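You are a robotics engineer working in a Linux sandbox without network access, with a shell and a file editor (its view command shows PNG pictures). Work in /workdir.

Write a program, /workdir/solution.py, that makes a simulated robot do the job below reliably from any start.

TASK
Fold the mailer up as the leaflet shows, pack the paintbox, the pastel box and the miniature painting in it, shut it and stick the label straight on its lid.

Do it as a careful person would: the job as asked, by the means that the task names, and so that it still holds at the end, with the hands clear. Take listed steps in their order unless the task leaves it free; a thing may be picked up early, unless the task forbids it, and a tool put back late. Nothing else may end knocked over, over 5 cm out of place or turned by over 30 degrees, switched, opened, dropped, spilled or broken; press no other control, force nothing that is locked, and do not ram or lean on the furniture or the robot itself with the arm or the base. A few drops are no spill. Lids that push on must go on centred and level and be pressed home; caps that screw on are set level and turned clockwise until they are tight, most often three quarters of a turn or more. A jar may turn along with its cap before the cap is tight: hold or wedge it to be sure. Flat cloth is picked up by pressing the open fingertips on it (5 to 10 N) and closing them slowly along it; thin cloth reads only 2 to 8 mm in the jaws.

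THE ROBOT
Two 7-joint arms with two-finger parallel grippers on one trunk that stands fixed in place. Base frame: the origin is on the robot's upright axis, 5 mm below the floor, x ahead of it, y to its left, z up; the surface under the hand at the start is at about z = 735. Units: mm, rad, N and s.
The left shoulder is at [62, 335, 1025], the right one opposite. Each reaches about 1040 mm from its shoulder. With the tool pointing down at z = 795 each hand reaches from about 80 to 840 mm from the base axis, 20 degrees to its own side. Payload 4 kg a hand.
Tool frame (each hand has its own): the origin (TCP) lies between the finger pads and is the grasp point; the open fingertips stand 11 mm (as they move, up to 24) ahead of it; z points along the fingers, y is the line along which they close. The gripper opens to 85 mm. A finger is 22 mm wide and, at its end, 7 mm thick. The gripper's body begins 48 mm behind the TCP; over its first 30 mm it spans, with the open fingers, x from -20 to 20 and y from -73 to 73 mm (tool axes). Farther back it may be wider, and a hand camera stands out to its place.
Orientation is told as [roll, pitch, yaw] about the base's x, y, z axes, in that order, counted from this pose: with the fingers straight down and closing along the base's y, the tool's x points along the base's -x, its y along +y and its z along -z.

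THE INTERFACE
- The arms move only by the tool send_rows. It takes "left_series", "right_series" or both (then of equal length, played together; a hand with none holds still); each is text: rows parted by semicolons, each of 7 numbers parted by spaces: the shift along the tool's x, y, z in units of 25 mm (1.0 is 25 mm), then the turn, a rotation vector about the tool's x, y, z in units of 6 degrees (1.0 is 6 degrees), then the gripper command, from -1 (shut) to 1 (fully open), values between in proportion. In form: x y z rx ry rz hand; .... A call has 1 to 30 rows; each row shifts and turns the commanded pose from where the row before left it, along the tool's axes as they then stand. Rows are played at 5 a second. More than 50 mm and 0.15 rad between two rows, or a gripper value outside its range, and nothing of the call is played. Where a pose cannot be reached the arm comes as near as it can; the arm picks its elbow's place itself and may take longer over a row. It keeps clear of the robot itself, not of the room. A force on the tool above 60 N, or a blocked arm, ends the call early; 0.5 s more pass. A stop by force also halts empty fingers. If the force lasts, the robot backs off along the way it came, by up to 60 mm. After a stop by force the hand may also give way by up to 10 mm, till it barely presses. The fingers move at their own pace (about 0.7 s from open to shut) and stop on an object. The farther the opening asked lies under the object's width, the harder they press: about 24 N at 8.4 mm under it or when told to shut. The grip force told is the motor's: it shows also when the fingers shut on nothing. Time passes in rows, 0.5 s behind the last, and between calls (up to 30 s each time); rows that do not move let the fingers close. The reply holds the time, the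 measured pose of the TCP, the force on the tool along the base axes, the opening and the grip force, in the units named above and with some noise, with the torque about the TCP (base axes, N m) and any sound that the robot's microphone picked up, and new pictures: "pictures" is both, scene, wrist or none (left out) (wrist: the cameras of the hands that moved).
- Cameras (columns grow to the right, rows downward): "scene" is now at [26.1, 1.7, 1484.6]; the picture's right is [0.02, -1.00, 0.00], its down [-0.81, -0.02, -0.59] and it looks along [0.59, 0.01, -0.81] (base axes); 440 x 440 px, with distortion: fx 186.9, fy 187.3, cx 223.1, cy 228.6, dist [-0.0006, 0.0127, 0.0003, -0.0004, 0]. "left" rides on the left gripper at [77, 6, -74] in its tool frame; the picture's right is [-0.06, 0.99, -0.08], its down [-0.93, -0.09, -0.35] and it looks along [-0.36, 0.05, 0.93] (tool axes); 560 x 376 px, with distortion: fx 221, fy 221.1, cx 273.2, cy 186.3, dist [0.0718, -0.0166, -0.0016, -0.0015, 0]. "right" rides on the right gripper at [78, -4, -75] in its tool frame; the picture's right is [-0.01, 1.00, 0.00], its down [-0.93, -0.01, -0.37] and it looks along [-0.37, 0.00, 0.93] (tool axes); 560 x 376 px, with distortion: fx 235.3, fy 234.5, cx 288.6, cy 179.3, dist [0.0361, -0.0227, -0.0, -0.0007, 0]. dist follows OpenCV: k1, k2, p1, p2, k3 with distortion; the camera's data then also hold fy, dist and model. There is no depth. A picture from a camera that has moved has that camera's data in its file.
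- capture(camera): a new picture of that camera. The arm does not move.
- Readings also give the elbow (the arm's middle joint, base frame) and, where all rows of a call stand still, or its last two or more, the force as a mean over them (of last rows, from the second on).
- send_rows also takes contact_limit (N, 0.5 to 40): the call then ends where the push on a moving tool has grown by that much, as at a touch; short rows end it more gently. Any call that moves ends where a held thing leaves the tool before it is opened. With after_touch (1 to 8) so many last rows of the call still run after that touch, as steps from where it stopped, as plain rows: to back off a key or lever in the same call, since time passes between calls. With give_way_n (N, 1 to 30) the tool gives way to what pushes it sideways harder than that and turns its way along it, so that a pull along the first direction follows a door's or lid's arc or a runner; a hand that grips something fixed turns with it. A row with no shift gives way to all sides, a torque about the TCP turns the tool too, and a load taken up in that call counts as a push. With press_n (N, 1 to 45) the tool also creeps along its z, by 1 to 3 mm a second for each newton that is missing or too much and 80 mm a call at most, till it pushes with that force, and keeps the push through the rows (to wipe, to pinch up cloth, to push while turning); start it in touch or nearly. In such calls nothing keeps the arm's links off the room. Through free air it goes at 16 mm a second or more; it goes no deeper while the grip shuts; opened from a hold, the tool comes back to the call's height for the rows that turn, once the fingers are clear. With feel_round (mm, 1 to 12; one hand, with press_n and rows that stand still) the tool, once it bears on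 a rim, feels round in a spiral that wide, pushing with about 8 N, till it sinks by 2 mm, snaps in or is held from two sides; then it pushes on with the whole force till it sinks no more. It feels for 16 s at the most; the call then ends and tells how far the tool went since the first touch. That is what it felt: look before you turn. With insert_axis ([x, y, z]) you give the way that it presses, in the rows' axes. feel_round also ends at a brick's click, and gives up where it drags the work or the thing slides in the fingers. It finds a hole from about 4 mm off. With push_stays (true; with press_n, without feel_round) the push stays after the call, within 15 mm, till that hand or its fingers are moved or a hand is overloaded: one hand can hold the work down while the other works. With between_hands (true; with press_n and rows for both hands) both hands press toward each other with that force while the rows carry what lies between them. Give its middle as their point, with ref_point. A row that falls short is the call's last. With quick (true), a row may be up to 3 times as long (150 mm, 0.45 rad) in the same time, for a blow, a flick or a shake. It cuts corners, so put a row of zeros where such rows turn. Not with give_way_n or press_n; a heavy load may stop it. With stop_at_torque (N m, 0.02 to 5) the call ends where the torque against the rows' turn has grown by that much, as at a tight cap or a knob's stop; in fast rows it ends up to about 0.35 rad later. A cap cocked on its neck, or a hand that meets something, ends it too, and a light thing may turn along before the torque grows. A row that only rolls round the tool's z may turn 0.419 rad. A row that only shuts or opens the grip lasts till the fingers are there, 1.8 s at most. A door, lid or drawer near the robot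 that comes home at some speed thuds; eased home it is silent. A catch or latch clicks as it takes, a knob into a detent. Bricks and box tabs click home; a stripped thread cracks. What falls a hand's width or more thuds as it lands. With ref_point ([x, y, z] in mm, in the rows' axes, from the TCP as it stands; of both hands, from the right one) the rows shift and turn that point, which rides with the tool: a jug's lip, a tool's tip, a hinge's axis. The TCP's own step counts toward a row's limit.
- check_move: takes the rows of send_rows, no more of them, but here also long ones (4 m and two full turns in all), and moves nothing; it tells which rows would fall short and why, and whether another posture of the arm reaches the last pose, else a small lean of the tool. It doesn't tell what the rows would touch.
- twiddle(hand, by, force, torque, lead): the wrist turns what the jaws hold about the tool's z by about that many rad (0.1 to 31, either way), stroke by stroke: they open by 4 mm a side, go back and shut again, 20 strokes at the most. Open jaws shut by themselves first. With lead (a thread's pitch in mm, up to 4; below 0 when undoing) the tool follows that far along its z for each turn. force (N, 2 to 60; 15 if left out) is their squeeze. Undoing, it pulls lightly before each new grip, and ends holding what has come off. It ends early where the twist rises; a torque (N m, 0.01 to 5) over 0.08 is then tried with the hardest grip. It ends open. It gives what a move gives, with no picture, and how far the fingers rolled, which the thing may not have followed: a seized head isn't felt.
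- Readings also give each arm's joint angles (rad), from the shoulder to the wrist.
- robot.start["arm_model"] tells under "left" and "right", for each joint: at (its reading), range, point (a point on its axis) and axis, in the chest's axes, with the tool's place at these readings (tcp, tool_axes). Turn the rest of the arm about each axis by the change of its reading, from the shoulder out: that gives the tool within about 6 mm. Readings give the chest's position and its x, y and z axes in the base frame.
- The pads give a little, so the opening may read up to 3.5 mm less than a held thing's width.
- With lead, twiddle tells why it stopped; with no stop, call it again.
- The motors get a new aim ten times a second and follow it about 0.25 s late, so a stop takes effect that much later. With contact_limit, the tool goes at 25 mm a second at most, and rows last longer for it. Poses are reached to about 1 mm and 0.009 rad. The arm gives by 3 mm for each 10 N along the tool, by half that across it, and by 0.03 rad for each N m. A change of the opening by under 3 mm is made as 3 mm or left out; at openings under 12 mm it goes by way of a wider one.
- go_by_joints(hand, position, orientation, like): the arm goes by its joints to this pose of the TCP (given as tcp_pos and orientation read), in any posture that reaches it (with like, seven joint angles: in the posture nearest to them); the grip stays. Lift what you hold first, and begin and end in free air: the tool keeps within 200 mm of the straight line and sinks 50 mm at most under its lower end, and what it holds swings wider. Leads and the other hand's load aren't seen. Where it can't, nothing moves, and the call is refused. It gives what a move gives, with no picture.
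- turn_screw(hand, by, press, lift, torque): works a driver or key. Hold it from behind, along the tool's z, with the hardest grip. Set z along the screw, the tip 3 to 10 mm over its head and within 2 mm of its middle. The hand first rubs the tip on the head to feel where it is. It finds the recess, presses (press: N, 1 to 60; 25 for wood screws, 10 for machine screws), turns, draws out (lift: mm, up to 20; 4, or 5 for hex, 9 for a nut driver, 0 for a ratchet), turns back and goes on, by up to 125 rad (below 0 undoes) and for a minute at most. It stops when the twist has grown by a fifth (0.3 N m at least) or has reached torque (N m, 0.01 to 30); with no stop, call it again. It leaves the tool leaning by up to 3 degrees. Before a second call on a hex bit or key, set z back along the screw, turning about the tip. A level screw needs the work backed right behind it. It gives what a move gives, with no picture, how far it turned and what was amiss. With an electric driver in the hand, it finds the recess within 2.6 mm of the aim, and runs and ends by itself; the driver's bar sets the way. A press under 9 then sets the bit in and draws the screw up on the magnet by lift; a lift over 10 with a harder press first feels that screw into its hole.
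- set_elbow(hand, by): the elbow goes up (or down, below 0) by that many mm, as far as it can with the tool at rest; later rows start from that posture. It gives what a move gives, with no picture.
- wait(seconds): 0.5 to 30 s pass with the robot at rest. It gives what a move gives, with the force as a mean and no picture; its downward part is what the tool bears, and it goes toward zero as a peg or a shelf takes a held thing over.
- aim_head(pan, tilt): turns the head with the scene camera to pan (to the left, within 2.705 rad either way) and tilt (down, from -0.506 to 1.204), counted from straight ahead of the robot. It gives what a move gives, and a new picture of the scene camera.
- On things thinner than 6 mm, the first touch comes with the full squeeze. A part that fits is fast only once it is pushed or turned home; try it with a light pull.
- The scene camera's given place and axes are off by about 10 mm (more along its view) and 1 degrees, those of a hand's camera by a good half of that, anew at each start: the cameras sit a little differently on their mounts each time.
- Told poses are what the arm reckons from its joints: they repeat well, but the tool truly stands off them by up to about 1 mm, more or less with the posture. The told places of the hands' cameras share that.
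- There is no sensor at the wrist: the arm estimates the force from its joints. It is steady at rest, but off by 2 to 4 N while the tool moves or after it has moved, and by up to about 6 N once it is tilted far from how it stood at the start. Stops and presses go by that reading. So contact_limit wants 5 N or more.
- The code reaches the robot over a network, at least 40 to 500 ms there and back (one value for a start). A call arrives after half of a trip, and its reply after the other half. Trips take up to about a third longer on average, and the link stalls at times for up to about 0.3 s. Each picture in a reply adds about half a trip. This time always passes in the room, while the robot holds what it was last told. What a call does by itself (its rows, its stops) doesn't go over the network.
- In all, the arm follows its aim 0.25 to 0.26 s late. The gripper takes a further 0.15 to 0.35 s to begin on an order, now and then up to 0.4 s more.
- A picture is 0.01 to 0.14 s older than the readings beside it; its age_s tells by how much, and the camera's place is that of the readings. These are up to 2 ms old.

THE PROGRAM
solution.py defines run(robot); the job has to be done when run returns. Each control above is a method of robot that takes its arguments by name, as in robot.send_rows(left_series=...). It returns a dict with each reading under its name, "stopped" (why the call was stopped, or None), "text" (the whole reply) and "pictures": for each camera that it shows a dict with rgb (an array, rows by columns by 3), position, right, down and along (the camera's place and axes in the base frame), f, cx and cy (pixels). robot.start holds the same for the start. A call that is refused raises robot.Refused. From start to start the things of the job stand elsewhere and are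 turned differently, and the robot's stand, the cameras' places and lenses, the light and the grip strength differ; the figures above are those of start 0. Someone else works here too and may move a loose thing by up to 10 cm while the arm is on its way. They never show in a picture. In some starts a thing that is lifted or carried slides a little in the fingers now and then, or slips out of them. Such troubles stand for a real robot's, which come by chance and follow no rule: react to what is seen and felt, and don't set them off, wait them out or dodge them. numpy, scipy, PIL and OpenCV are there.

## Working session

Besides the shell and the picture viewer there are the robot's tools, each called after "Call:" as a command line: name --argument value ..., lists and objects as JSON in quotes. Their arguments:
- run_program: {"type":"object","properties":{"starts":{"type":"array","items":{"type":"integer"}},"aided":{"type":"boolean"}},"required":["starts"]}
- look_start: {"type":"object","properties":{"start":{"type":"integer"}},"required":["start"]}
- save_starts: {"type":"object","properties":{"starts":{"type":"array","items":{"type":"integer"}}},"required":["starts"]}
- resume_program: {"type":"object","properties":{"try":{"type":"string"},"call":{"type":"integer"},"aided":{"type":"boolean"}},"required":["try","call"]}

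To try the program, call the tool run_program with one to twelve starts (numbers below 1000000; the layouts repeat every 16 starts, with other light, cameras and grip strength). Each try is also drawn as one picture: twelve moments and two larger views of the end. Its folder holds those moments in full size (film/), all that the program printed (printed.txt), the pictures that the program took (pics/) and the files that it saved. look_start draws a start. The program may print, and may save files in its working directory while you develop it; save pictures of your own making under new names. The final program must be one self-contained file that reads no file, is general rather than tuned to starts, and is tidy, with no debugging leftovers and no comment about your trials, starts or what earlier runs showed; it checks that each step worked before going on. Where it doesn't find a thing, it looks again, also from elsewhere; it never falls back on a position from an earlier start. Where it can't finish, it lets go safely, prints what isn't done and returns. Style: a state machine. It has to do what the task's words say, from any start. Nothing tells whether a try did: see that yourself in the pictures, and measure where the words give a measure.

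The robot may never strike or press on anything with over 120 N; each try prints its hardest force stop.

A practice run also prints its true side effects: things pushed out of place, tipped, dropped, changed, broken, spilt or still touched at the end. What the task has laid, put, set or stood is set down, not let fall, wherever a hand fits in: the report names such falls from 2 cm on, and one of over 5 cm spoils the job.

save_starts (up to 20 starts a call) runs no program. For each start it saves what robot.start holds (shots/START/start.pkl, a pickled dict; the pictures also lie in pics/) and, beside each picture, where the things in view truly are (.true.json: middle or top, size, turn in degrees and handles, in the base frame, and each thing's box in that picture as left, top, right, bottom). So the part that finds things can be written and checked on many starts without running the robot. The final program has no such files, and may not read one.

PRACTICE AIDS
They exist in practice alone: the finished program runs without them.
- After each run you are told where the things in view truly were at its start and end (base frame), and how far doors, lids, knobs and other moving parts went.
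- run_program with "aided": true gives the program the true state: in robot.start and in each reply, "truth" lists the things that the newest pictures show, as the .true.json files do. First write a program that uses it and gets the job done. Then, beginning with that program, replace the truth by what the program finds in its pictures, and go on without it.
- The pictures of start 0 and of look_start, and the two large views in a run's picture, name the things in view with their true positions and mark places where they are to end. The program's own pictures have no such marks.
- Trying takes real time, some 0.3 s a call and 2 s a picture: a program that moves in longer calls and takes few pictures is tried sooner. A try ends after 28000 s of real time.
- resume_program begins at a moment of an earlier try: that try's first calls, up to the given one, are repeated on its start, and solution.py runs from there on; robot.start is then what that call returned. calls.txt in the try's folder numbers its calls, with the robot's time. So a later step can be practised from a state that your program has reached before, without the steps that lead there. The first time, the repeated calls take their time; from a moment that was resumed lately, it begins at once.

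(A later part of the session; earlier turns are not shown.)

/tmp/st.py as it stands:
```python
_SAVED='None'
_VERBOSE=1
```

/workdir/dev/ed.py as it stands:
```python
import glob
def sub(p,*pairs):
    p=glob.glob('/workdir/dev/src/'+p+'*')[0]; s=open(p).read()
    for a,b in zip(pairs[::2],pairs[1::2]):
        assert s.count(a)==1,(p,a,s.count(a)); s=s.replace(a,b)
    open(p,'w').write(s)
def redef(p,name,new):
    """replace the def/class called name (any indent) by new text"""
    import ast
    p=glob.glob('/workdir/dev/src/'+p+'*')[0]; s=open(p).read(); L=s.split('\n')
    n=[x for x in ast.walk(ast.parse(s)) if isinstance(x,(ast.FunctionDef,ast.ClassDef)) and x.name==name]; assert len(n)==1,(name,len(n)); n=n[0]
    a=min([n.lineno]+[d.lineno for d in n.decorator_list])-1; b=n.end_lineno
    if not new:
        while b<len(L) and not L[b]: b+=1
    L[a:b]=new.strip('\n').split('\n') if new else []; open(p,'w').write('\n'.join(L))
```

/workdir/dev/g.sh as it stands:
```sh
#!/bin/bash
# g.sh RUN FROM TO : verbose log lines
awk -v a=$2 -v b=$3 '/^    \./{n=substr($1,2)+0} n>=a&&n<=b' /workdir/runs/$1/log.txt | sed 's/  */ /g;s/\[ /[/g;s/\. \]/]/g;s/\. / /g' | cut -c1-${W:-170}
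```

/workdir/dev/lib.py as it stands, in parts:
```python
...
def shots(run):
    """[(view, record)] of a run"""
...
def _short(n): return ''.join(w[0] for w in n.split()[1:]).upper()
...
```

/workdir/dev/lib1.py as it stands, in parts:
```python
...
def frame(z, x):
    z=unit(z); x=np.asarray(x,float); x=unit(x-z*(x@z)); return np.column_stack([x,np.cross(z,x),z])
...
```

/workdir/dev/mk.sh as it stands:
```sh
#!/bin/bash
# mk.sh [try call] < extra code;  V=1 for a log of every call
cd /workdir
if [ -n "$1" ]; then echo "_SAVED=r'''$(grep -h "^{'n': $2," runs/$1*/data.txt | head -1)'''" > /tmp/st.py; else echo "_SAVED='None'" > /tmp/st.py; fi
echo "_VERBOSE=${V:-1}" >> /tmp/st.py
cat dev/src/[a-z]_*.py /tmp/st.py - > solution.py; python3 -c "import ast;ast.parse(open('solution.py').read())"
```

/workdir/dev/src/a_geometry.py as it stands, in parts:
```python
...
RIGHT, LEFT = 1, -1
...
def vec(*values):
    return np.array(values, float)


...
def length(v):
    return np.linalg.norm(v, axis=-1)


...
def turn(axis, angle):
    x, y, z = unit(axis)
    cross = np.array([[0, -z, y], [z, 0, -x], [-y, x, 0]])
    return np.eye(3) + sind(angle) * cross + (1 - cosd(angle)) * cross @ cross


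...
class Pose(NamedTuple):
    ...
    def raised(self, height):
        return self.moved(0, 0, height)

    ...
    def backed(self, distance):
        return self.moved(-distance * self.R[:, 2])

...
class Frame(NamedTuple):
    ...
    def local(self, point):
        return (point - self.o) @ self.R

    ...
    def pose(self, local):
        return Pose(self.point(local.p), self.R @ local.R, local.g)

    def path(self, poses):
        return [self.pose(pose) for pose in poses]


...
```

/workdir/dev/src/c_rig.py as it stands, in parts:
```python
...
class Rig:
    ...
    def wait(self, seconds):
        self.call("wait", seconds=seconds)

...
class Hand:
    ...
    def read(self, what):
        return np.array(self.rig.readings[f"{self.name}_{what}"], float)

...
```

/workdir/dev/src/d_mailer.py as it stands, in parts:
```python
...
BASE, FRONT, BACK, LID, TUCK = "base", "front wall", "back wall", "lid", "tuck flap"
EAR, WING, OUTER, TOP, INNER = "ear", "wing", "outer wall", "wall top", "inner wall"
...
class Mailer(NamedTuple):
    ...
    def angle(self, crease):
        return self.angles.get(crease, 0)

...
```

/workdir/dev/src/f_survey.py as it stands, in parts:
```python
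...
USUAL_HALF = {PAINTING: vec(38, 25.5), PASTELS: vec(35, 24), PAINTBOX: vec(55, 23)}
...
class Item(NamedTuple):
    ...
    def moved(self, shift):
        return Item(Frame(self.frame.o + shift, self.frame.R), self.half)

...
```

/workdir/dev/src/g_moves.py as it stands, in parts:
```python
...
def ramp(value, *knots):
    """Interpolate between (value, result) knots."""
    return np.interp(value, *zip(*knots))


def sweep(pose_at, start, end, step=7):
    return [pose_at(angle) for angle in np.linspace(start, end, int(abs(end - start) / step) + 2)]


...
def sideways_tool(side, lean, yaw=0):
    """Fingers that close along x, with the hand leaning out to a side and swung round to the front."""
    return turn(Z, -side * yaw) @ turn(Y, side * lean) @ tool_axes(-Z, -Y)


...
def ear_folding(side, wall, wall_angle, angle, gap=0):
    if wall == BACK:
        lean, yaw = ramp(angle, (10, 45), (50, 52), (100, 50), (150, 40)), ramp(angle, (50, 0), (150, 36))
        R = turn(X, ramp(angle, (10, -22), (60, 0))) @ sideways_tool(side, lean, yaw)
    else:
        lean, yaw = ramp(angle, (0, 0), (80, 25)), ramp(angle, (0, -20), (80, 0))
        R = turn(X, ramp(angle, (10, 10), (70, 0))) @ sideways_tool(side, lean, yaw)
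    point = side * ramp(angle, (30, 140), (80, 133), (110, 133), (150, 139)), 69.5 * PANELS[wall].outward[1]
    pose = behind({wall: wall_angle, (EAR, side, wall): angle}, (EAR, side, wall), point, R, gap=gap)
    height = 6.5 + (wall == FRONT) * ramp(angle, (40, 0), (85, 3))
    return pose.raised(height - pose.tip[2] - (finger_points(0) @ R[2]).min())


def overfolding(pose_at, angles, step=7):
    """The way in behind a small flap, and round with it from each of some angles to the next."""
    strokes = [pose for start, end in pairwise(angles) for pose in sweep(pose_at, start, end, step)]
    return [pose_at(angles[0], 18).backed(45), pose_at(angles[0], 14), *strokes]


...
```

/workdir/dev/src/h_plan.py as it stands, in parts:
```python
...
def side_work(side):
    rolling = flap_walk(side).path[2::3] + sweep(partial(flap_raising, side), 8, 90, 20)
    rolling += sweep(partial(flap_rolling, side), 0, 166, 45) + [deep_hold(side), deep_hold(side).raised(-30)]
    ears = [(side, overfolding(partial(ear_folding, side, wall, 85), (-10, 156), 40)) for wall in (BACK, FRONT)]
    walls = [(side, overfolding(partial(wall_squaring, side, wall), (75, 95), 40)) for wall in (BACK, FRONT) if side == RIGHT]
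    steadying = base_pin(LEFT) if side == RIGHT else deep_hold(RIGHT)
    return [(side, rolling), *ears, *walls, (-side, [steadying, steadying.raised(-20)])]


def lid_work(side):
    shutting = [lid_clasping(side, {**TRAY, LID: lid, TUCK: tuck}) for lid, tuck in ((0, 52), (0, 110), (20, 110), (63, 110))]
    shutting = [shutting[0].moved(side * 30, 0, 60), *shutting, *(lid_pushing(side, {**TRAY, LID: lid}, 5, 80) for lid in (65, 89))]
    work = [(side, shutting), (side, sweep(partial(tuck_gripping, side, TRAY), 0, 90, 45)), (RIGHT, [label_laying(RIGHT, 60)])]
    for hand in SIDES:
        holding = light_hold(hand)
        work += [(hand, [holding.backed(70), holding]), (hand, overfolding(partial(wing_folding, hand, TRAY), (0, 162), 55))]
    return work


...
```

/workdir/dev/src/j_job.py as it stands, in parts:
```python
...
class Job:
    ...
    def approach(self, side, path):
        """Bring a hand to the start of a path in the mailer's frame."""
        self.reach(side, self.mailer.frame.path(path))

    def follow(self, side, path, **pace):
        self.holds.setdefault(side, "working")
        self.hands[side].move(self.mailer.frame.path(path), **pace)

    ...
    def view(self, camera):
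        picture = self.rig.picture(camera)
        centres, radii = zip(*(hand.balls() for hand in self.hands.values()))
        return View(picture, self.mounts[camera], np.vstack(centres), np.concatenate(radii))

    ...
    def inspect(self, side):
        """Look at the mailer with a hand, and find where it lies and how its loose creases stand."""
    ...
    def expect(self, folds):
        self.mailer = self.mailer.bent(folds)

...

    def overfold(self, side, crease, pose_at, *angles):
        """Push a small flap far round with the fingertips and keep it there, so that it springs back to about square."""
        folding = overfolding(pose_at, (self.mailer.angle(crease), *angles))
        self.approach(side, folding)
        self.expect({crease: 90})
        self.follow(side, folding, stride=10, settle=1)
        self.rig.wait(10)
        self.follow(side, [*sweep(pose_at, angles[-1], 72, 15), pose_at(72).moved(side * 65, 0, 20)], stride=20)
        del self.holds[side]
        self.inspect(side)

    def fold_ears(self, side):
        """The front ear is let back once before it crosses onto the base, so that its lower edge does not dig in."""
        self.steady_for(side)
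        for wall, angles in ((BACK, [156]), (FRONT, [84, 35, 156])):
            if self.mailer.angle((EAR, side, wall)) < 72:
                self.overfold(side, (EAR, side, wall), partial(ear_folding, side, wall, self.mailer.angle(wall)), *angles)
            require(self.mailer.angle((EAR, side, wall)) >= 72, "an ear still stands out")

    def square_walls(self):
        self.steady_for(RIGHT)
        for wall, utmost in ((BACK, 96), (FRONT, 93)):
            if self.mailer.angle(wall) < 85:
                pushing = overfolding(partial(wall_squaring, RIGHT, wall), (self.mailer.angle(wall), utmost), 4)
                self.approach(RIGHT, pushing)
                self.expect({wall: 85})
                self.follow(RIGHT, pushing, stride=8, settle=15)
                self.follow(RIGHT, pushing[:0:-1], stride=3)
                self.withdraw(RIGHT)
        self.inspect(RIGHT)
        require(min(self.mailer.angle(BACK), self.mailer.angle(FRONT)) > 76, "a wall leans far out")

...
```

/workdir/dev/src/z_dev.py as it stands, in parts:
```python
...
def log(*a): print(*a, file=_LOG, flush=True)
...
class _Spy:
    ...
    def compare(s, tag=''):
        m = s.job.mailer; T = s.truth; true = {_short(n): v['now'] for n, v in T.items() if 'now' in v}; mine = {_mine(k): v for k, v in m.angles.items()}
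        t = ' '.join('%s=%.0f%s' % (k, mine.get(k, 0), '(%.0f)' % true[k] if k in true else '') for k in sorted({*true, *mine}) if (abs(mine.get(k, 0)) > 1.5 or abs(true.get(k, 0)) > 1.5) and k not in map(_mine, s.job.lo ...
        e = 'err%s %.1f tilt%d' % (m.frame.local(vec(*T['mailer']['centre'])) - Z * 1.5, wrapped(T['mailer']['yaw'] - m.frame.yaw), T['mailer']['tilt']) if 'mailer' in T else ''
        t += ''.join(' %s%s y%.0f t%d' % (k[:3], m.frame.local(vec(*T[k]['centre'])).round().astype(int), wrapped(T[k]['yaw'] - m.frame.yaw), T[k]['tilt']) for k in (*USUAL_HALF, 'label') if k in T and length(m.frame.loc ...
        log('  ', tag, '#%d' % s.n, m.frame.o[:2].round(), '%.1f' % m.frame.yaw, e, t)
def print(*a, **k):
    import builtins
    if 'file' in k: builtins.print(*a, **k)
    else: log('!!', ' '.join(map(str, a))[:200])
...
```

```bash
cd /workdir && cat > /tmp/a.py <<'E'
exec(open('/workdir/dev/lib.py').read())
for d in sorted(glob.glob('runs/057_*')+glob.glob('runs/060_*')):
    R=[eval(l,{**globals(),'array':np.array,'inf':np.inf}) for l in open(d+'/shots.txt')]
    f=max(r['readings'][h+'_gripper_force'] for r in R for h in('left','right'))
    G=[(r['n'],r['readings'][r['camera']+'_opening'],r['readings'][r['camera']+'_gripper_force'],[(k[:8],r['truth'][k]['size'][1]) for k in USUAL_HALF if k in r['truth'] and length(vec(*r['truth'][k]['centre'])-r['readings'][r['camera']+'_tcp_pos'])<35]) for r in R if r['camera']!='scene' and 36<r['readings'][r['camera']+'_opening']<56 and r['readings'][r['camera']+'_gripper_force']>10]
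    print(d[5:],f,G)
E
python3 /tmp/a.py | tr -d "'"; dev/g.sh 060_start62 325 372 | cut -c1-150
```

```text
057_start41 35.2 []
057_start42 26.3 []
057_start45 29.3 []
057_start47 29.6 []
057_start49 28.6 []
060_start56 22.1 [(67, 48.5, 21.4, [(miniatur, 48.0)]), (89, 45.6, 22.1, [(pastel b, 46.0)]), (115, 46.3, 21.2, [(paintbox, 48.0)])]
060_start59 31.4 [(80, 48.2, 30.1, [(miniatur, 48.0)]), (102, 46.8, 30.6, [(pastel b, 47.0)]), (128, 43.6, 30.5, [(paintbox, 45.0)])]
060_start60 37.4 [(63, 50.7, 37.4, [(miniatur, 51.0)]), (84, 49.6, 36.9, [(pastel b, 49.0)]), (106, 47.3, 36.8, [(paintbox, 48.0)])]
060_start62 37.5 [(60, 47.6, 37.5, [(miniatur, 48.0)]), (82, 47.3, 37.4, [(pastel b, 47.0)])]
060_start64 22.4 [(58, 47.9, 21.6, [(miniatur, 48.0)]), (79, 44.4, 21.5, [(pastel b, 45.0)]), (120, 48.6, 21.6, [(paintbox, 49.0)])]
060_start65 41.1 [(69, 50.2, 41.1, [(miniatur, 50.0)]), (91, 48.5, 40.5, [(pastel b, 49.0)]), (113, 38.3, 37.4, [(paintbox, 43.0)])]
060_start66 36.7 [(66, 52.8, 36.7, [(miniatur, 53.0)]), (88, 48.1, 36.5, [(pastel b, 48.0)]), (115, 43.1, 31.9, [(paintbox, 46.0)])]
060_start67 27.7 [(69, 54.1, 27.7, [(miniatur, 54.0)]), (91, 46.7, 27.6, [(pastel b, 47.0)])]
060_start68 31.6 [(94, 50.4, 30.5, [(miniatur, 50.0)]), (115, 42.1, 27.6, [(paintbox, 44.0)])]
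060_start69 41.4 [(57, 48.7, 41.4, [(pastel b, 49.0)]), (79, 38.1, 35.0, [(paintbox, 43.0)])]
060_start70 21.3 [(75, 50.8, 20.8, [(miniatur, 51.0)]), (97, 47.6, 20.4, [(pastel b, 48.0)])]
060_start71 31.2 [(92, 50.0, 30.3, [(miniatur, 50.0)]), (114, 48.8, 30.4, [(pastel b, 49.0)]), (136, 45.6, 30.7, [(paintbox, 46.0)])]
 .326 t598 g reach:1669 l[-286.2 -26.6 136.9] F[2 -1 2] g0.0 s0.43
 .327 t600 g reach:1669 l[-29.6 -9.8 65.5] F[1 0 0] g0.0 s0.42
 .328 t601 s reach:1669 l[-30 -9.6 65.6] F[1 1 0] g0.0 s0.42
 .329 t602 s follow:1677 l[-30.1 -10.6 12.4] F[1 -1 0] g0.0 s0.39
 .330 t604 s follow:1677 l[-30.3 -10.4 6.4] F[1 1 1] g0.0 s0.39
 .331 t605 s pin:1699 l[-30.5 -10.1 3.7] F[-1 2 28] g0.0 s0.38
 .332 t608 s reach:1669 r[188.6 15.5 183.3] F[-1 -2 -3] g0.0 s0.67
 .333 t609 w look:1734
 .335 t612 s reach:1669 r[146.9 -41.5 252.6] F[-1 -2 -2] g0.0 s0.51
 .336 t613 w look:1734
 I a0.91 #337 [452 175.] -82.5 err[-0.2 -0.2 0.5] -0.5 tilt0 BW=77(77) FW=86(86) LBE=-10(-10) LFE=-9(-10) RBE=-11 RFE=-10(-10)
 .338 t618 g reach:1669 r[224.6 348.4 328.7] F[0 -3 -4] g0.0 s1.05
 .339 t622 g reach:1669 r[165.6 111.1 45.3] F[-2 -1 -2] g0.0 s0.54
 .340 t624 s reach:1669 r[164.8 110 44.7] F[-2 -2 -2] g0.0 s0.53
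 .341 t630 s follow:1677 r[66.5 27.1 11.4] F[1 -1 -1] g0.0 s0.55
 .342 t632 s follow:1677 r[59.5 33.7 11] F[2 -2 -1] g0.0 s0.59
 .343 t642 w overfold:2095
 .344 t646 s follow:1677 r[183.3 27.2 33.8] F[-2 -3 -1] g0.0 s0.68
 .345 t648 s reach:1669 r[162.4 54.1 216.7] F[-2 -1 -2] g0.0 s0.66
 .346 t649 w look:1734
 .348 t651 s reach:1669 r[112.3 -18.8 280.9] F[0 0 -3] g0.0 s0.53
 .349 t653 w look:1734
 I a0.90 #350 [452 175.] -82.5 err[-0 -0 0.5] -0.5 tilt0 BW=77(78) FW=86(86) LBE=-10(-10) LFE=-9(-10) RBE=94(94) RFE=-9
 .351 t659 g reach:1669 r[91.3 170.8 354] F[0 -2 -2] g0.0 s0.81
 .352 t663 g reach:1669 r[362.9 63.1 296] F[-1 -2 -2] g0.0 s0.69
 .353 t665 g reach:1669 r[269.1 -287.3 44.4] F[-3 -2 -2] g0.0 s0.20
 .354 t667 g reach:1669 r[133.8 -107.6 53.3] F[-1 -2 -1] g0.0 s0.65
 .355 t668 s reach:1669 r[134 -108.2 52.7] F[-2 -1 -1] g0.0 s0.65
 .356 t675 s follow:1677 r[138.2 -42.5 9.4] F[-3 -2 -2] g0.0 s0.76
 .357 t680 s follow:1677 r[79.2 -18.6 12.3] F[30 2 3] g0.0 s0.84
 .358 t691 w overfold:2095
 .359 t694 s follow:1677 r[185.8 -26.5 30.8] F[-1 -1 -1] g0.0 s0.72
 .360 t696 s reach:1669 r[157.5 55.2 220.4] F[-1 -2 0] g0.0 s0.57
 .361 t697 w look:1734
 .363 t699 s reach:1669 r[108.3 -20.2 282] F[-1 -1 -2] g0.0 s0.98
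 .364 t700 w look:1734
 I a0.77 #365 [463 212.] -65.4 err[0.8 -0.7 0.5] -0.6 tilt0 BW=126(78) FW=87(87) LBE=-2(-10) LFE=-9(-10) RBE=96(94) RFE=23(23)
!! Trouble while folding the right ears in: an ear still stands out
 .366 t707 s withdraw:1683 l[-8.4 -24.6 4.8] F[1 1 4] g0.0 s0.37
 .367 t709 s withdraw:1686 l[-43.1 -15.3 64.5] F[1 0 0] g0.0 s0.39
!! Trouble while folding the right ears in: the left arm has no free way to where it is needed
!! Trouble while folding the right ears in: the left arm has no free way to where it is needed
!! Trouble while folding the right ears in: the left arm has no free way to where it is needed
!! Trouble while folding the right ears in: the left arm has no free way to where it is needed
!! Trouble while folding the right ears in: the left arm has no free way to where it is needed
 .368 t741 g stand_aside:1690 r[602 -245.8 239.6] F[-2 -2 -1] g0.0 s0.86
 .369 t744 g stand_aside:1690 r[680 -633.8 307.2] F[-2 -1 -1] g0.0 s0.71
!! Trouble while letting go: the left arm has no free way to where it is needed
!! Not done: folding the right ears in; setting the front and back walls upright; rolling and locking the right side; sliding the mailer to the left h
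end #369 t744 real 31823..33323 cpu 179
```

```bash
cd /workdir && sed -i 's#runs/$1\*/data.txt#runs/$1*/data.txt runs/$1*/shots.txt#' dev/mk.sh && V=0 dev/mk.sh 060_start62 350 <<'E'
def _main(job, saved):
    h=job.hands[RIGHT]; job.inspect(RIGHT); spy.compare('I')
    pa=partial(ear_folding, RIGHT, FRONT, job.mailer.angle(FRONT)); path=overfolding(pa,(job.mailer.angle((EAR,RIGHT,FRONT)),156))
    job.approach(RIGHT,path); job.follow(RIGHT,path[:2],stride=10,settle=1)
    for a in range(-9,110,9):
        job.follow(RIGHT,[pa(a)],stride=10,settle=1); job.view('right'); T=dict(spy.truth); job.view('left'); T.update(spy.truth)
        log(a,job.mailer.frame.local(h.pose.tip),(h.read('force')@job.mailer.frame.R).round(),T.get('mailer',{}).get('yaw'),{_short(n):v['now'] for n,v in T.items() if 'now' in v and _short(n) in('FW','RFE','ROW','BW','RLW','RBE')})
E
```

```text
(no output)
```

Call:
resume_program --try "060_start62" --call 350 --aided true

```text
start 62: the program ran to its end; ended at 696 s after 52 calls; force stops 0; side effects: art box is still touched; art box right front ear is still touched; picture: runs/061_start62/film.png
truly, at the start (base frame, mm): mailer middle [499.0, 38.0, 731.0], turned -89.0 degrees; paintbox middle [554.0, 481.0, 737.0], turned 165.0 degrees; mailer inside top [503.0, 38.0, 732.0], turned -89.0 degrees; pastel box middle [639.0, 267.0, 737.0], turned 90.0 degrees; miniature painting middle [419.0, 342.0, 738.0], turned 105.0 degrees; label middle [488.0, -299.0, 804.0], turned -98.0 degrees; mailer right front ear middle [410.0, -84.0, 731.0], turned to -0.0 degrees (shut 90.0, open 0.0); mailer right outer wall middle [502.0, -95.0, 731.0], turned to -0.0 degrees (shut 90.0, open 0.0); mailer front wall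 middle [407.0, 36.0, 731.0], turned to 0.0 degrees (shut 90.0, open 0.0); mailer right wall top middle [502.0, -134.0, 731.0], turned to 0.0 degrees (shut 90.0, open 0.0); mailer right back ear middle [593.0, -81.0, 731.0], turned to 0.0 degrees (shut 90.0, open 0.0); mailer right inner wall middle [503.0, -171.0, 731.0], turned to 0.0 degrees (shut 90.0, open 0.0); mailer back wall middle [592.0, 40.0, 731.0], turned to -0.0 degrees (shut 90.0, open 0.0); mailer left inner wall middle [495.0, 248.0, 731.0], turned to 0.0 degrees (shut 90.0, open 0.0); mailer left wall top middle [496.0, 210.0, 731.0], turned to 0.0 degrees (shut 90.0, open 0.0); mailer left front ear middle [406.0, 157.0, 731.0], turned to -0.0 degrees (shut 90.0, open 0.0)
truly, at the end (base frame, mm): mailer middle [462.0, 185.0, 731.0], turned -74.0 degrees; paintbox middle [554.0, 481.0, 737.0], turned 165.0 degrees; mailer inside top [466.0, 186.0, 732.0], turned -74.0 degrees; miniature painting middle [359.0, 501.0, 738.0], turned 105.0 degrees; label middle [488.0, -299.0, 804.0], turned -98.0 degrees; mailer right front ear middle [460.0, 82.0, 763.0], turned to 81.5 degrees (shut 90.0, open 0.0); mailer right outer wall middle [499.0, 57.0, 731.0], turned to -0.0 degrees (shut 90.0, open 0.0); mailer front wall middle [408.0, 169.0, 766.0], turned to 92.4 degrees (shut 90.0, open 0.0); mailer right wall top middle [509.0, 20.0, 731.0], turned to 1.2 degrees (shut 90.0, open 0.0); mailer back wall middle [524.0, 203.0, 765.0], turned to 77.8 degrees (shut 90.0, open 0.0); mailer right back ear middle [526.0, 106.0, 769.0], turned to 94.0 degrees (shut 90.0, open 0.0); mailer left front ear middle [371.0, 284.0, 765.0], turned to -9.5 degrees (shut 90.0, open 0.0); mailer left outer wall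 middle [425.0, 313.0, 731.0], turned to 0.5 degrees (shut 90.0, open 0.0); mailer right inner wall middle [520.0, -17.0, 732.0], turned to 0.1 degrees (shut 90.0, open 0.0); mailer left back ear middle [495.0, 319.0, 763.0], turned to -10.2 degrees (shut 90.0, open 0.0); mailer left wall top middle [415.0, 350.0, 731.0], turned to -0.1 degrees (shut 90.0, open 0.0)
truly, parts that move: mailer right front ear turns from 90 (shut) to 0 (open) degrees: -0 at the start, -22.8 to 81.5 on the way, 81.5 at the end; mailer right outer wall turns from 90 (shut) to 0 (open) degrees: -0 at the start, -1.6 to 0.5 on the way, -0 at the end; mailer front wall turns from 90 (shut) to 0 (open) degrees: 0 at the start, 0 to 146.4 on the way, 92.4 at the end; mailer right wall top turns from 90 (shut) to 0 (open) degrees: 0 at the start, -0.1 to 1.3 on the way, 1.2 at the end; mailer right back ear turns from 90 (shut) to 0 (open) degrees: 0 at the start, -25 to 158 on the way, 94 at the end; mailer right inner wall turns from 90 (shut) to 0 (open) degrees: 0 at the start, 0 to 0.1 on the way, 0.1 at the end; mailer back wall turns from 90 (shut) to 0 (open) degrees: -0 at the start, -0 to 146.8 on the way, 77.8 at the end; mailer left inner wall turns from 90 (shut) to 0 (open) degrees: 0 at the start, 0 to 0.2 on the way, 0.1 at the end
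```

```bash
cd /workdir && cut -c1-200 $(ls -d runs/*/ | tail -1)log.txt | tr -d "'"
```

```text
   I #356 [452. 175.] -82.4 err[0.1 0.2 0.5] -0.6 tilt0 BW=77(78) FW=86(86) LBE=-11(-10) LFE=-9(-10) RBE=94(94) RFE=-9
-9 [136.3 -82.2   8.4] [ 0. -1. -1.] -83.0 {RFE: -9.5, FW: 85.8, BW: 77.7, ROW: 0.0}
0 [139.9 -74.2   8.2] [-1. -1. -2.] -83.0 {RFE: -2.6, FW: 85.8, ROW: 0.0, BW: 77.7, RBE: 94.0}
9 [140.8 -64.4   8.4] [ 1. -2. -2.] -83.0 {RFE: 9.1, FW: 85.8, ROW: 0.0, BW: 77.7, RBE: 94.0}
18 [141.3 -56.6   8.2] [-0. -3. -1.] -83.0 {RFE: 18.3, ROW: 0.0, FW: 86.2, BW: 77.7, RBE: 94.0}
27 [140.7 -50.8   9.2] [-1. -1. -2.] -83.0 {RFE: 25.1, ROW: 0.0, FW: 89.5, BW: 77.7, RBE: 94.0}
36 [140.  -46.    8.3] [ 1. -3. -2.] -83.0 {RFE: 31.4, ROW: 0.0, FW: 93.3, BW: 77.7, RBE: 94.0}
45 [136.6 -43.    8.7] [ 2. -8.  0.] -82.0 {RFE: 33.6, ROW: -0.3, FW: 94.6, BW: 77.7, RBE: 94.0}
54 [134.1 -37.2   9.4] [ 4. -7. -0.] -80.0 {RFE: 33.9, ROW: -0.9, FW: 95.4, BW: 77.7, RBE: 94.0}
63 [130.6 -32.2   9.7] [ 7. -8. -1.] -78.0 {RFE: 34.3, ROW: -1.5, FW: 96.1, BW: 77.7, RBE: 94.0}
72 [125.5 -27.4   9.5] [ 8. -5. -1.] -76.0 {RFE: 34.9, ROW: -1.6, FW: 96.0, BW: 77.7, RBE: 94.0}
81 [120.7 -24.1  10. ] [11. -7. -2.] -75.0 {RFE: 38.8, ROW: -1.0, FW: 94.8, BW: 77.8, RBE: 94.0}
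90 [114.4 -18.9  11.6] [16. -4. -1.] -74.0 {RFE: 55.4, ROW: -0.0, FW: 92.8, BW: 77.8, RBE: 94.0}
99 [102.4 -17.9  13.2] [ 4. -2. -0.] -74.0 {RFE: 81.3, ROW: -0.0, FW: 92.2, BW: 77.8, RBE: 94.0}
108 [102.4 -17.6  13.1] [14. -6.  3.] -74.0 {RFE: 81.4, ROW: -0.0, FW: 92.4, BW: 77.8, RBE: 94.0}
end #402 t695 real 35615..35692 cpu 2
```

```bash
cd /workdir && cat > /tmp/e.py <<'E'
exec(open('dev/ed.py').read())
sub('g_','''        lean, yaw = ramp(angle, (0, 0), (80, 25)), ramp(angle, (0, -20), (80, 0))
        R = turn(X, ramp(angle, (10, 10), (70, 0))) @ sideways_tool(side, lean, yaw)
''','''        R = turn(X, ramp(angle, (10, 8), (60, 0))) @ sideways_tool(side, 45)
''','''    height = 6.5 + (wall == FRONT) * ramp(angle, (40, 0), (85, 3))
    return pose.raised(height -''','''    return pose.raised(6.5 -''')
redef('g_','overfolding','''
def overfolding(pose_at, start, end, step=7):
    """The way in behind a flap, and round with it."""
    return [pose_at(start, 18).backed(45), pose_at(start, 14), *sweep(pose_at, start, end, step)]
''')
sub('h_','(-10, 156), 40','-10, 156, 40','(75, 95), 40','75, 95, 40','(0, 162), 55','0, 162, 55')
sub('j_','def overfold(self, side, crease, pose_at, *angles):','def overfold(self, side, crease, pose_at, utmost):',
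'overfolding(pose_at, (self.mailer.angle(crease), *angles))','overfolding(pose_at, self.mailer.angle(crease), utmost)',
'sweep(pose_at, angles[-1], 72, 15)','sweep(pose_at, utmost, 72, 15)',
'''        """The front ear is let back once before it crosses onto the base, so that its lower edge does not dig in."""
''','','for wall, angles in ((BACK, [156]), (FRONT, [84, 35, 156])):','for wall in (BACK, FRONT):','self.mailer.angle(wall)), *angles)','self.mailer.angle(wall)), 156)',
'(self.mailer.angle(wall), utmost), 4','self.mailer.angle(wall), utmost, 4')
E
python3 /tmp/e.py; V=0 dev/mk.sh 060_start62 350 <<'E'
_m0=_main
def _main(job, saved):
    global _VERBOSE
    h=job.hands[RIGHT]; job.inspect(RIGHT); spy.compare('I')
    pa=partial(ear_folding, RIGHT, FRONT, job.mailer.angle(FRONT)); path=overfolding(pa,job.mailer.angle((EAR,RIGHT,FRONT)),156)
    job.approach(RIGHT,path); job.follow(RIGHT,path[:2],stride=10,settle=1)
    for a in range(-9,157,15):
        job.follow(RIGHT,[pa(a-7),pa(a)],stride=10,settle=1); job.view('right'); T=dict(spy.truth); job.view('left'); T.update(spy.truth)
        log(a,job.mailer.frame.local(h.pose.tip),(h.read('force')@job.mailer.frame.R).round(),T.get('mailer',{}).get('yaw'),{_short(n):v['now'] for n,v in T.items() if 'now' in v and _short(n) in('FW','RFE','BW','RBE')})
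    job.rig.wait(8); job.expect({(EAR,RIGHT,FRONT):90}); job.follow(RIGHT, [*sweep(pa, 156, 72, 15), pa(72).moved(65, 0, 20)], stride=20); del job.holds[RIGHT]
    _VERBOSE=1; _m0(job,saved)
_FROM='SQUARE_WALLS'; _UNTIL='ALIGN_LEFT'
E
```

```text
(no output)
```

Call:
resume_program --try "060_start62" --call 350 --aided true

```text
start 62: the program ran to its end; ended at 856 s after 122 calls; force stops 0; side effects: art box is still touched; art box right side is still touched; art box right roll is still touched; art box right inner is still touched; picture: runs/062_start62/film.png
truly, at the start (base frame, mm): mailer middle [499.0, 38.0, 731.0], turned -89.0 degrees; paintbox middle [554.0, 481.0, 737.0], turned 165.0 degrees; mailer inside top [503.0, 38.0, 732.0], turned -89.0 degrees; pastel box middle [639.0, 267.0, 737.0], turned 90.0 degrees; miniature painting middle [419.0, 342.0, 738.0], turned 105.0 degrees; label middle [488.0, -299.0, 804.0], turned -98.0 degrees; mailer right front ear middle [410.0, -84.0, 731.0], turned to -0.0 degrees (shut 90.0, open 0.0); mailer right outer wall middle [502.0, -95.0, 731.0], turned to -0.0 degrees (shut 90.0, open 0.0); mailer front wall middle [407.0, 36.0, 731.0], turned to 0.0 degrees (shut 90.0, open 0.0); mailer right wall top middle [502.0, -134.0, 731.0], turned to 0.0 degrees (shut 90.0, open 0.0); mailer right back ear middle [593.0, -81.0, 731.0], turned to 0.0 degrees (shut 90.0, open 0.0); mailer right inner wall middle [503.0, -171.0, 731.0], turned to 0.0 degrees (shut 90.0, open 0.0); mailer back wall middle [592.0, 40.0, 731.0], turned to -0.0 degrees (shut 90.0, open 0.0); mailer left inner wall middle [495.0, 248.0, 731.0], turned to 0.0 degrees (shut 90.0, open 0.0); mailer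 left wall top middle [496.0, 210.0, 731.0], turned to 0.0 degrees (shut 90.0, open 0.0); mailer left front ear middle [406.0, 157.0, 731.0], turned to -0.0 degrees (shut 90.0, open 0.0)
truly, at the end (base frame, mm): mailer middle [451.0, 175.0, 731.0], turned -82.0 degrees; paintbox middle [554.0, 481.0, 737.0], turned 165.0 degrees; mailer inside top [455.0, 176.0, 732.0], turned -82.0 degrees; miniature painting middle [359.0, 501.0, 738.0], turned 105.0 degrees; label middle [488.0, -299.0, 804.0], turned -98.0 degrees; mailer right outer wall middle [464.0, 77.0, 766.0], turned to 89.6 degrees (shut 90.0, open 0.0); mailer right inner wall middle [463.0, 84.0, 767.0], turned to 93.3 degrees (shut 90.0, open 0.0); mailer right back ear middle [497.0, 85.0, 766.0], turned to 89.5 degrees (shut 90.0, open 0.0); mailer right wall top middle [464.0, 81.0, 801.0], turned to 87.1 degrees (shut 90.0, open 0.0); mailer right front ear middle [430.0, 76.0, 766.0], turned to 89.5 degrees (shut 90.0, open 0.0); mailer front wall middle [392.0, 167.0, 765.0], turned to 87.1 degrees (shut 90.0, open 0.0); mailer back wall middle [510.0, 183.0, 766.0], turned to 86.8 degrees (shut 90.0, open 0.0); mailer left outer wall middle [433.0, 307.0, 731.0], turned to 0.1 degrees (shut 90.0, open 0.0); mailer left front ear middle [372.0, 286.0, 764.0], turned to -9.4 degrees (shut 90.0, open 0.0); mailer right lid wing middle [529.0, 71.0, 857.0], turned to 0.0 degrees (shut 90.0, open 0.0); mailer lid middle [514.0, 184.0, 857.0], turned to 1.3 degrees (shut 90.0, open 0.0)
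truly, parts that move: mailer right front ear turns from 90 (shut) to 0 (open) degrees: -0 at the start, -9.5 to 154.9 on the way, 89.5 at the end; mailer right outer wall turns from 90 (shut) to 0 (open) degrees: -0 at the start, -0 to 90.3 on the way, 89.6 at the end; mailer front wall turns from 90 (shut) to 0 (open) degrees: 0 at the start, 0 to 92.4 on the way, 87.1 at the end; mailer right wall top turns from 90 (shut) to 0 (open) degrees: 0 at the start, 0 to 98.5 on the way, 87.1 at the end; mailer right back ear turns from 90 (shut) to 0 (open) degrees: 0 at the start, 0 to 94 on the way, 89.5 at the end; mailer right inner wall turns from 90 (shut) to 0 (open) degrees: 0 at the start, 0 to 110.3 on the way, 93.3 at the end; mailer back wall turns from 90 (shut) to 0 (open) degrees: -0 at the start, -0 to 92.4 on the way, 86.8 at the end; mailer left inner wall turns from 90 (shut) to 0 (open) degrees: 0 at the start, 0 to 0.1 on the way, 0.1 at the end
```

```bash
cd /workdir && grep -v "reach:\|look:\|lift_edge" $(ls -d runs/*/ | tail -1)log.txt | tr -d "'" | sed 's/  */ /g' | cut -c1-170
```

```text
 I #356 [452. 175.] -82.4 err[0.1 0.4 0.5] -0.6 tilt0 BW=77(78) FW=86(86) LBE=-11(-10) LFE=-9(-10) RBE=94(94) RFE=-9(-10)
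-9 [137.8 -79.2 13.2] [-1. -1. -3.] -83.0 {RFE: -8.8, FW: 85.8, BW: 77.7, RBE: 94.0}
6 [141.5 -66.7 13.5] [-1. -3. -1.] -83.0 {RFE: 5.5, FW: 85.8, BW: 77.7, RBE: 94.0}
21 [142.3 -55.3 13. ] [-2. -4. -3.] -83.0 {RFE: 19.3, FW: 86.0, BW: 77.7, RBE: 94.0}
36 [139.7 -44.5 12.9] [-1. -5. -2.] -83.0 {RFE: 33.1, FW: 86.2, BW: 77.7, RBE: 94.0}
51 [132. -35. 10.5] [-2. -2. -2.] -83.0 {RFE: 47.6, FW: 86.8, BW: 77.7, RBE: 94.0}
66 [122.4 -27.4 11.1] [-1. -4. -1.] -83.0 {RFE: 61.9, FW: 87.0, RBE: 94.0, BW: 77.7}
81 [110.7 -22.6 11.2] [ 1. -2. -1.] -83.0 {RFE: 77.1, FW: 86.4, RBE: 94.0, BW: 77.7}
96 [ 99.7 -20. 11.8] [ 1. -2. -3.] -83.0 {RFE: 90.3, RBE: 94.0, FW: 85.5, BW: 77.7}
111 [ 91.7 -19.2 11.5] [ 0. -1. -3.] -83.0 {RFE: 105.4, RBE: 94.0, FW: 85.6, BW: 77.7}
126 [ 81.9 -18.8 11.2] [ 0. -1. -2.] -83.0 {RFE: 121.8, RBE: 94.0, FW: 85.1, BW: 77.7}
141 [ 70.7 -21.7 11.4] [-0. 0. -1.] -83.0 {RFE: 139.5, RBE: 94.0, FW: 84.0, BW: 77.7}
156 [ 60.4 -29.2 11.3] [ 1. 0. -1.] -83.0 {RFE: 154.6, FW: 82.0, RBE: 94.0, BW: 77.7}
== SQUARE_WALLS #398 t706 cpu2
 I a0.86 #405 [452. 175.] -82.5 err[ 1.1 -0.1 0.5] 0.5 tilt0 BW=78(78) FW=81(82) LBE=-10(-10) LFE=-9(-10) RBE=94(94) RFE=92(92)
 .409 t729 s follow:1674 r[ 61.3 49.8 205.6] F[ 0 1 -2] g0.0 s0.60
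 .410 t730 s follow:1674 r[ 61.3 49.8 205.6] F[ 0 1 -2] g0.0 s0.60
 .411 t737 s follow:1674 r[ 64.4 129.4 196.6] F[-2 -1 -1] g0.0 s0.49
 .412 t738 s follow:1674 r[ 63.9 131.7 196.1] F[-2 -1 0] g0.0 s0.49
 .413 t739 s withdraw:1680 r[ 63.9 131.5 195.8] F[-3 -1 0] g0.0 s0.49
 .414 t740 s withdraw:1683 r[111.7 141.8 246.2] F[-1 -2 -2] g0.0 s0.37
 .419 t757 s follow:1674 r[ 74.5 -67.9 55. ] F[-1 -6 -1] g0.0 s0.49
 .420 t760 s follow:1674 r[ 75.4 -92.5 49.7] F[-1 -2 -1] g0.0 s0.47
 .421 t761 s withdraw:1680 r[ 75.5 -92.5 50. ] F[-1 -2 -1] g0.0 s0.47
 .422 t763 s withdraw:1683 r[ 99.6 -109.9 113.9] F[-3 -2 -2] g0.0 s0.42
 I a0.84 #428 [452. 175.] -82.3 err[ 0.8 -0.6 0.5] 0.3 tilt0 BW=86(87) FW=87(87) L=2(2) LBE=-10(-10) LFE=-9(-9) RBE=94(94) RFE=93(92)
== RIGHT_SIDE #428 t769 cpu5
 I a0.82 #434 [451. 175.] -82.3 err[ 0.8 -0.4 0.5] 0.3 tilt0 BW=86(87) FW=87(87) L=2(1) LBE=-9(-10) LFE=-9(-9) RBE=94(94) RFE=93(92)
 .439 t792 s follow:1674 r[236.1 1.3 10.2] F[-3 -2 -1] g13.9 s0.94
 .444 t798 s follow:1674 r[263.1 0.7 1. ] F[ 0 -2 0] g13.9 s0.89
 .448 t803 s follow:1674 r[259.3 2.2 0.8] F[-2 -1 1] g13.9 s0.90
 .449 t804 s follow:1674 r[256.9 2.4 1. ] F[3 0 2] g13.9 s0.90
 .450 t805 s follow:1674 r[256.9 2.2 2.3] F[ 4 -1 0] g13.9 s0.65
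 .451 t807 s follow:1674 r[256.5 2.8 4.3] F[3 0 0] g13.6 s0.46
 .452 t808 s follow:1674 r[256.1 3.9 6.4] F[4 0 0] g13.6 s0.29
 .453 t810 s follow:1674 r[254.3 0.9 6.6] F[ 4 -3 0] g13.9 s0.33
 .454 t811 s follow:1674 r[259.5 -2.4 6.2] F[ 6 -2 -1] g13.6 s0.40
 .455 t813 s follow:1674 r[258.1 -5. 3.1] F[ 5 -3 0] g13.9 s0.58
 .456 t815 s follow:1674 r[255.3 -7.5 1.3] F[ 5 -2 0] g13.9 s0.78
 .457 t817 s follow:1674 r[248. -4. 3.6] F[ 1 -5 0] g13.9 s0.73
 .458 t818 s follow:1674 r[240.9 -4. 6.2] F[ 0 -2 -2] g13.9 s0.70
 .459 t820 s follow:1674 r[235. -4.1 8.6] F[ 0 -3 -3] g13.9 s0.72
 # 460 [stopped in row 14 (right hand): the held thing left the tool; the commanded pose is now the measured one]
 .460 t824 s follow:1674 r[191.6 -4.6 92.8] F[-2 -3 -2] g0.0 s0.71
 .461 t827 s follow:1674 r[105.5 -10.7 118.7] F[-1 -2 -3] g0.0 s0.61 l[-30.6 -9.9 3.4] F[-2 -1 34] g0.0 s0.38
 # 462 [stopped in row 29 (right hand): the held thing left the tool; the commanded pose is now the measured one]
 .462 t835 s follow:1674 r[90.1 19.4 39.4] F[ 0 -1 1] g20.4 s0.71
 .463 t836 s follow:1674 r[90. 19.4 39.4] F[-1 -3 2] g20.4 s0.71 l[-30.9 -10.2 3.5] F[-3 1 34] g0.0 s0.38
 .464 t838 s follow:1674 r[81.9 20.2 39.8] F[ 1 -1 1] g36.7 s0.83
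 .465 t840 s follow:1674 r[83.5 21. 21.1] F[ 0 -2 5] g36.7 s0.82
 .466 t842 s follow:1674 r[94.6 21.3 20.5] F[ 4 -2 3] g9.5 s0.80
 .467 t844 s follow:1674 r[94.7 21.3 20.5] F[-2 1 -2] g9.2 s0.79
 .468 t846 s follow:1674 r[94.8 21.3 20.5] F[-2 1 -2] g9.2 s0.79
 # 469 [heard: click, click]
 .469 t849 s roll_side:2143 r[94.9 21.7 18. ] F[ 1 -1 24] g9.5 s0.77
 .470 t851 s roll_side:2143 r[94.8 21.5 14.3] F[ 0 0 32] g9.5 s0.77
 .471 t853 s roll_side:2143 r[94.7 21.2 13.7] F[-1 2 41] g9.5 s0.77
 .472 t856 s roll_side:2143 r[94.7 21.2 13.4] F[ 0 0 27] g9.5 s0.77
== ALIGN_LEFT #472 t856 cpu7
end #472 t856 real 35773..36091 cpu 7
```

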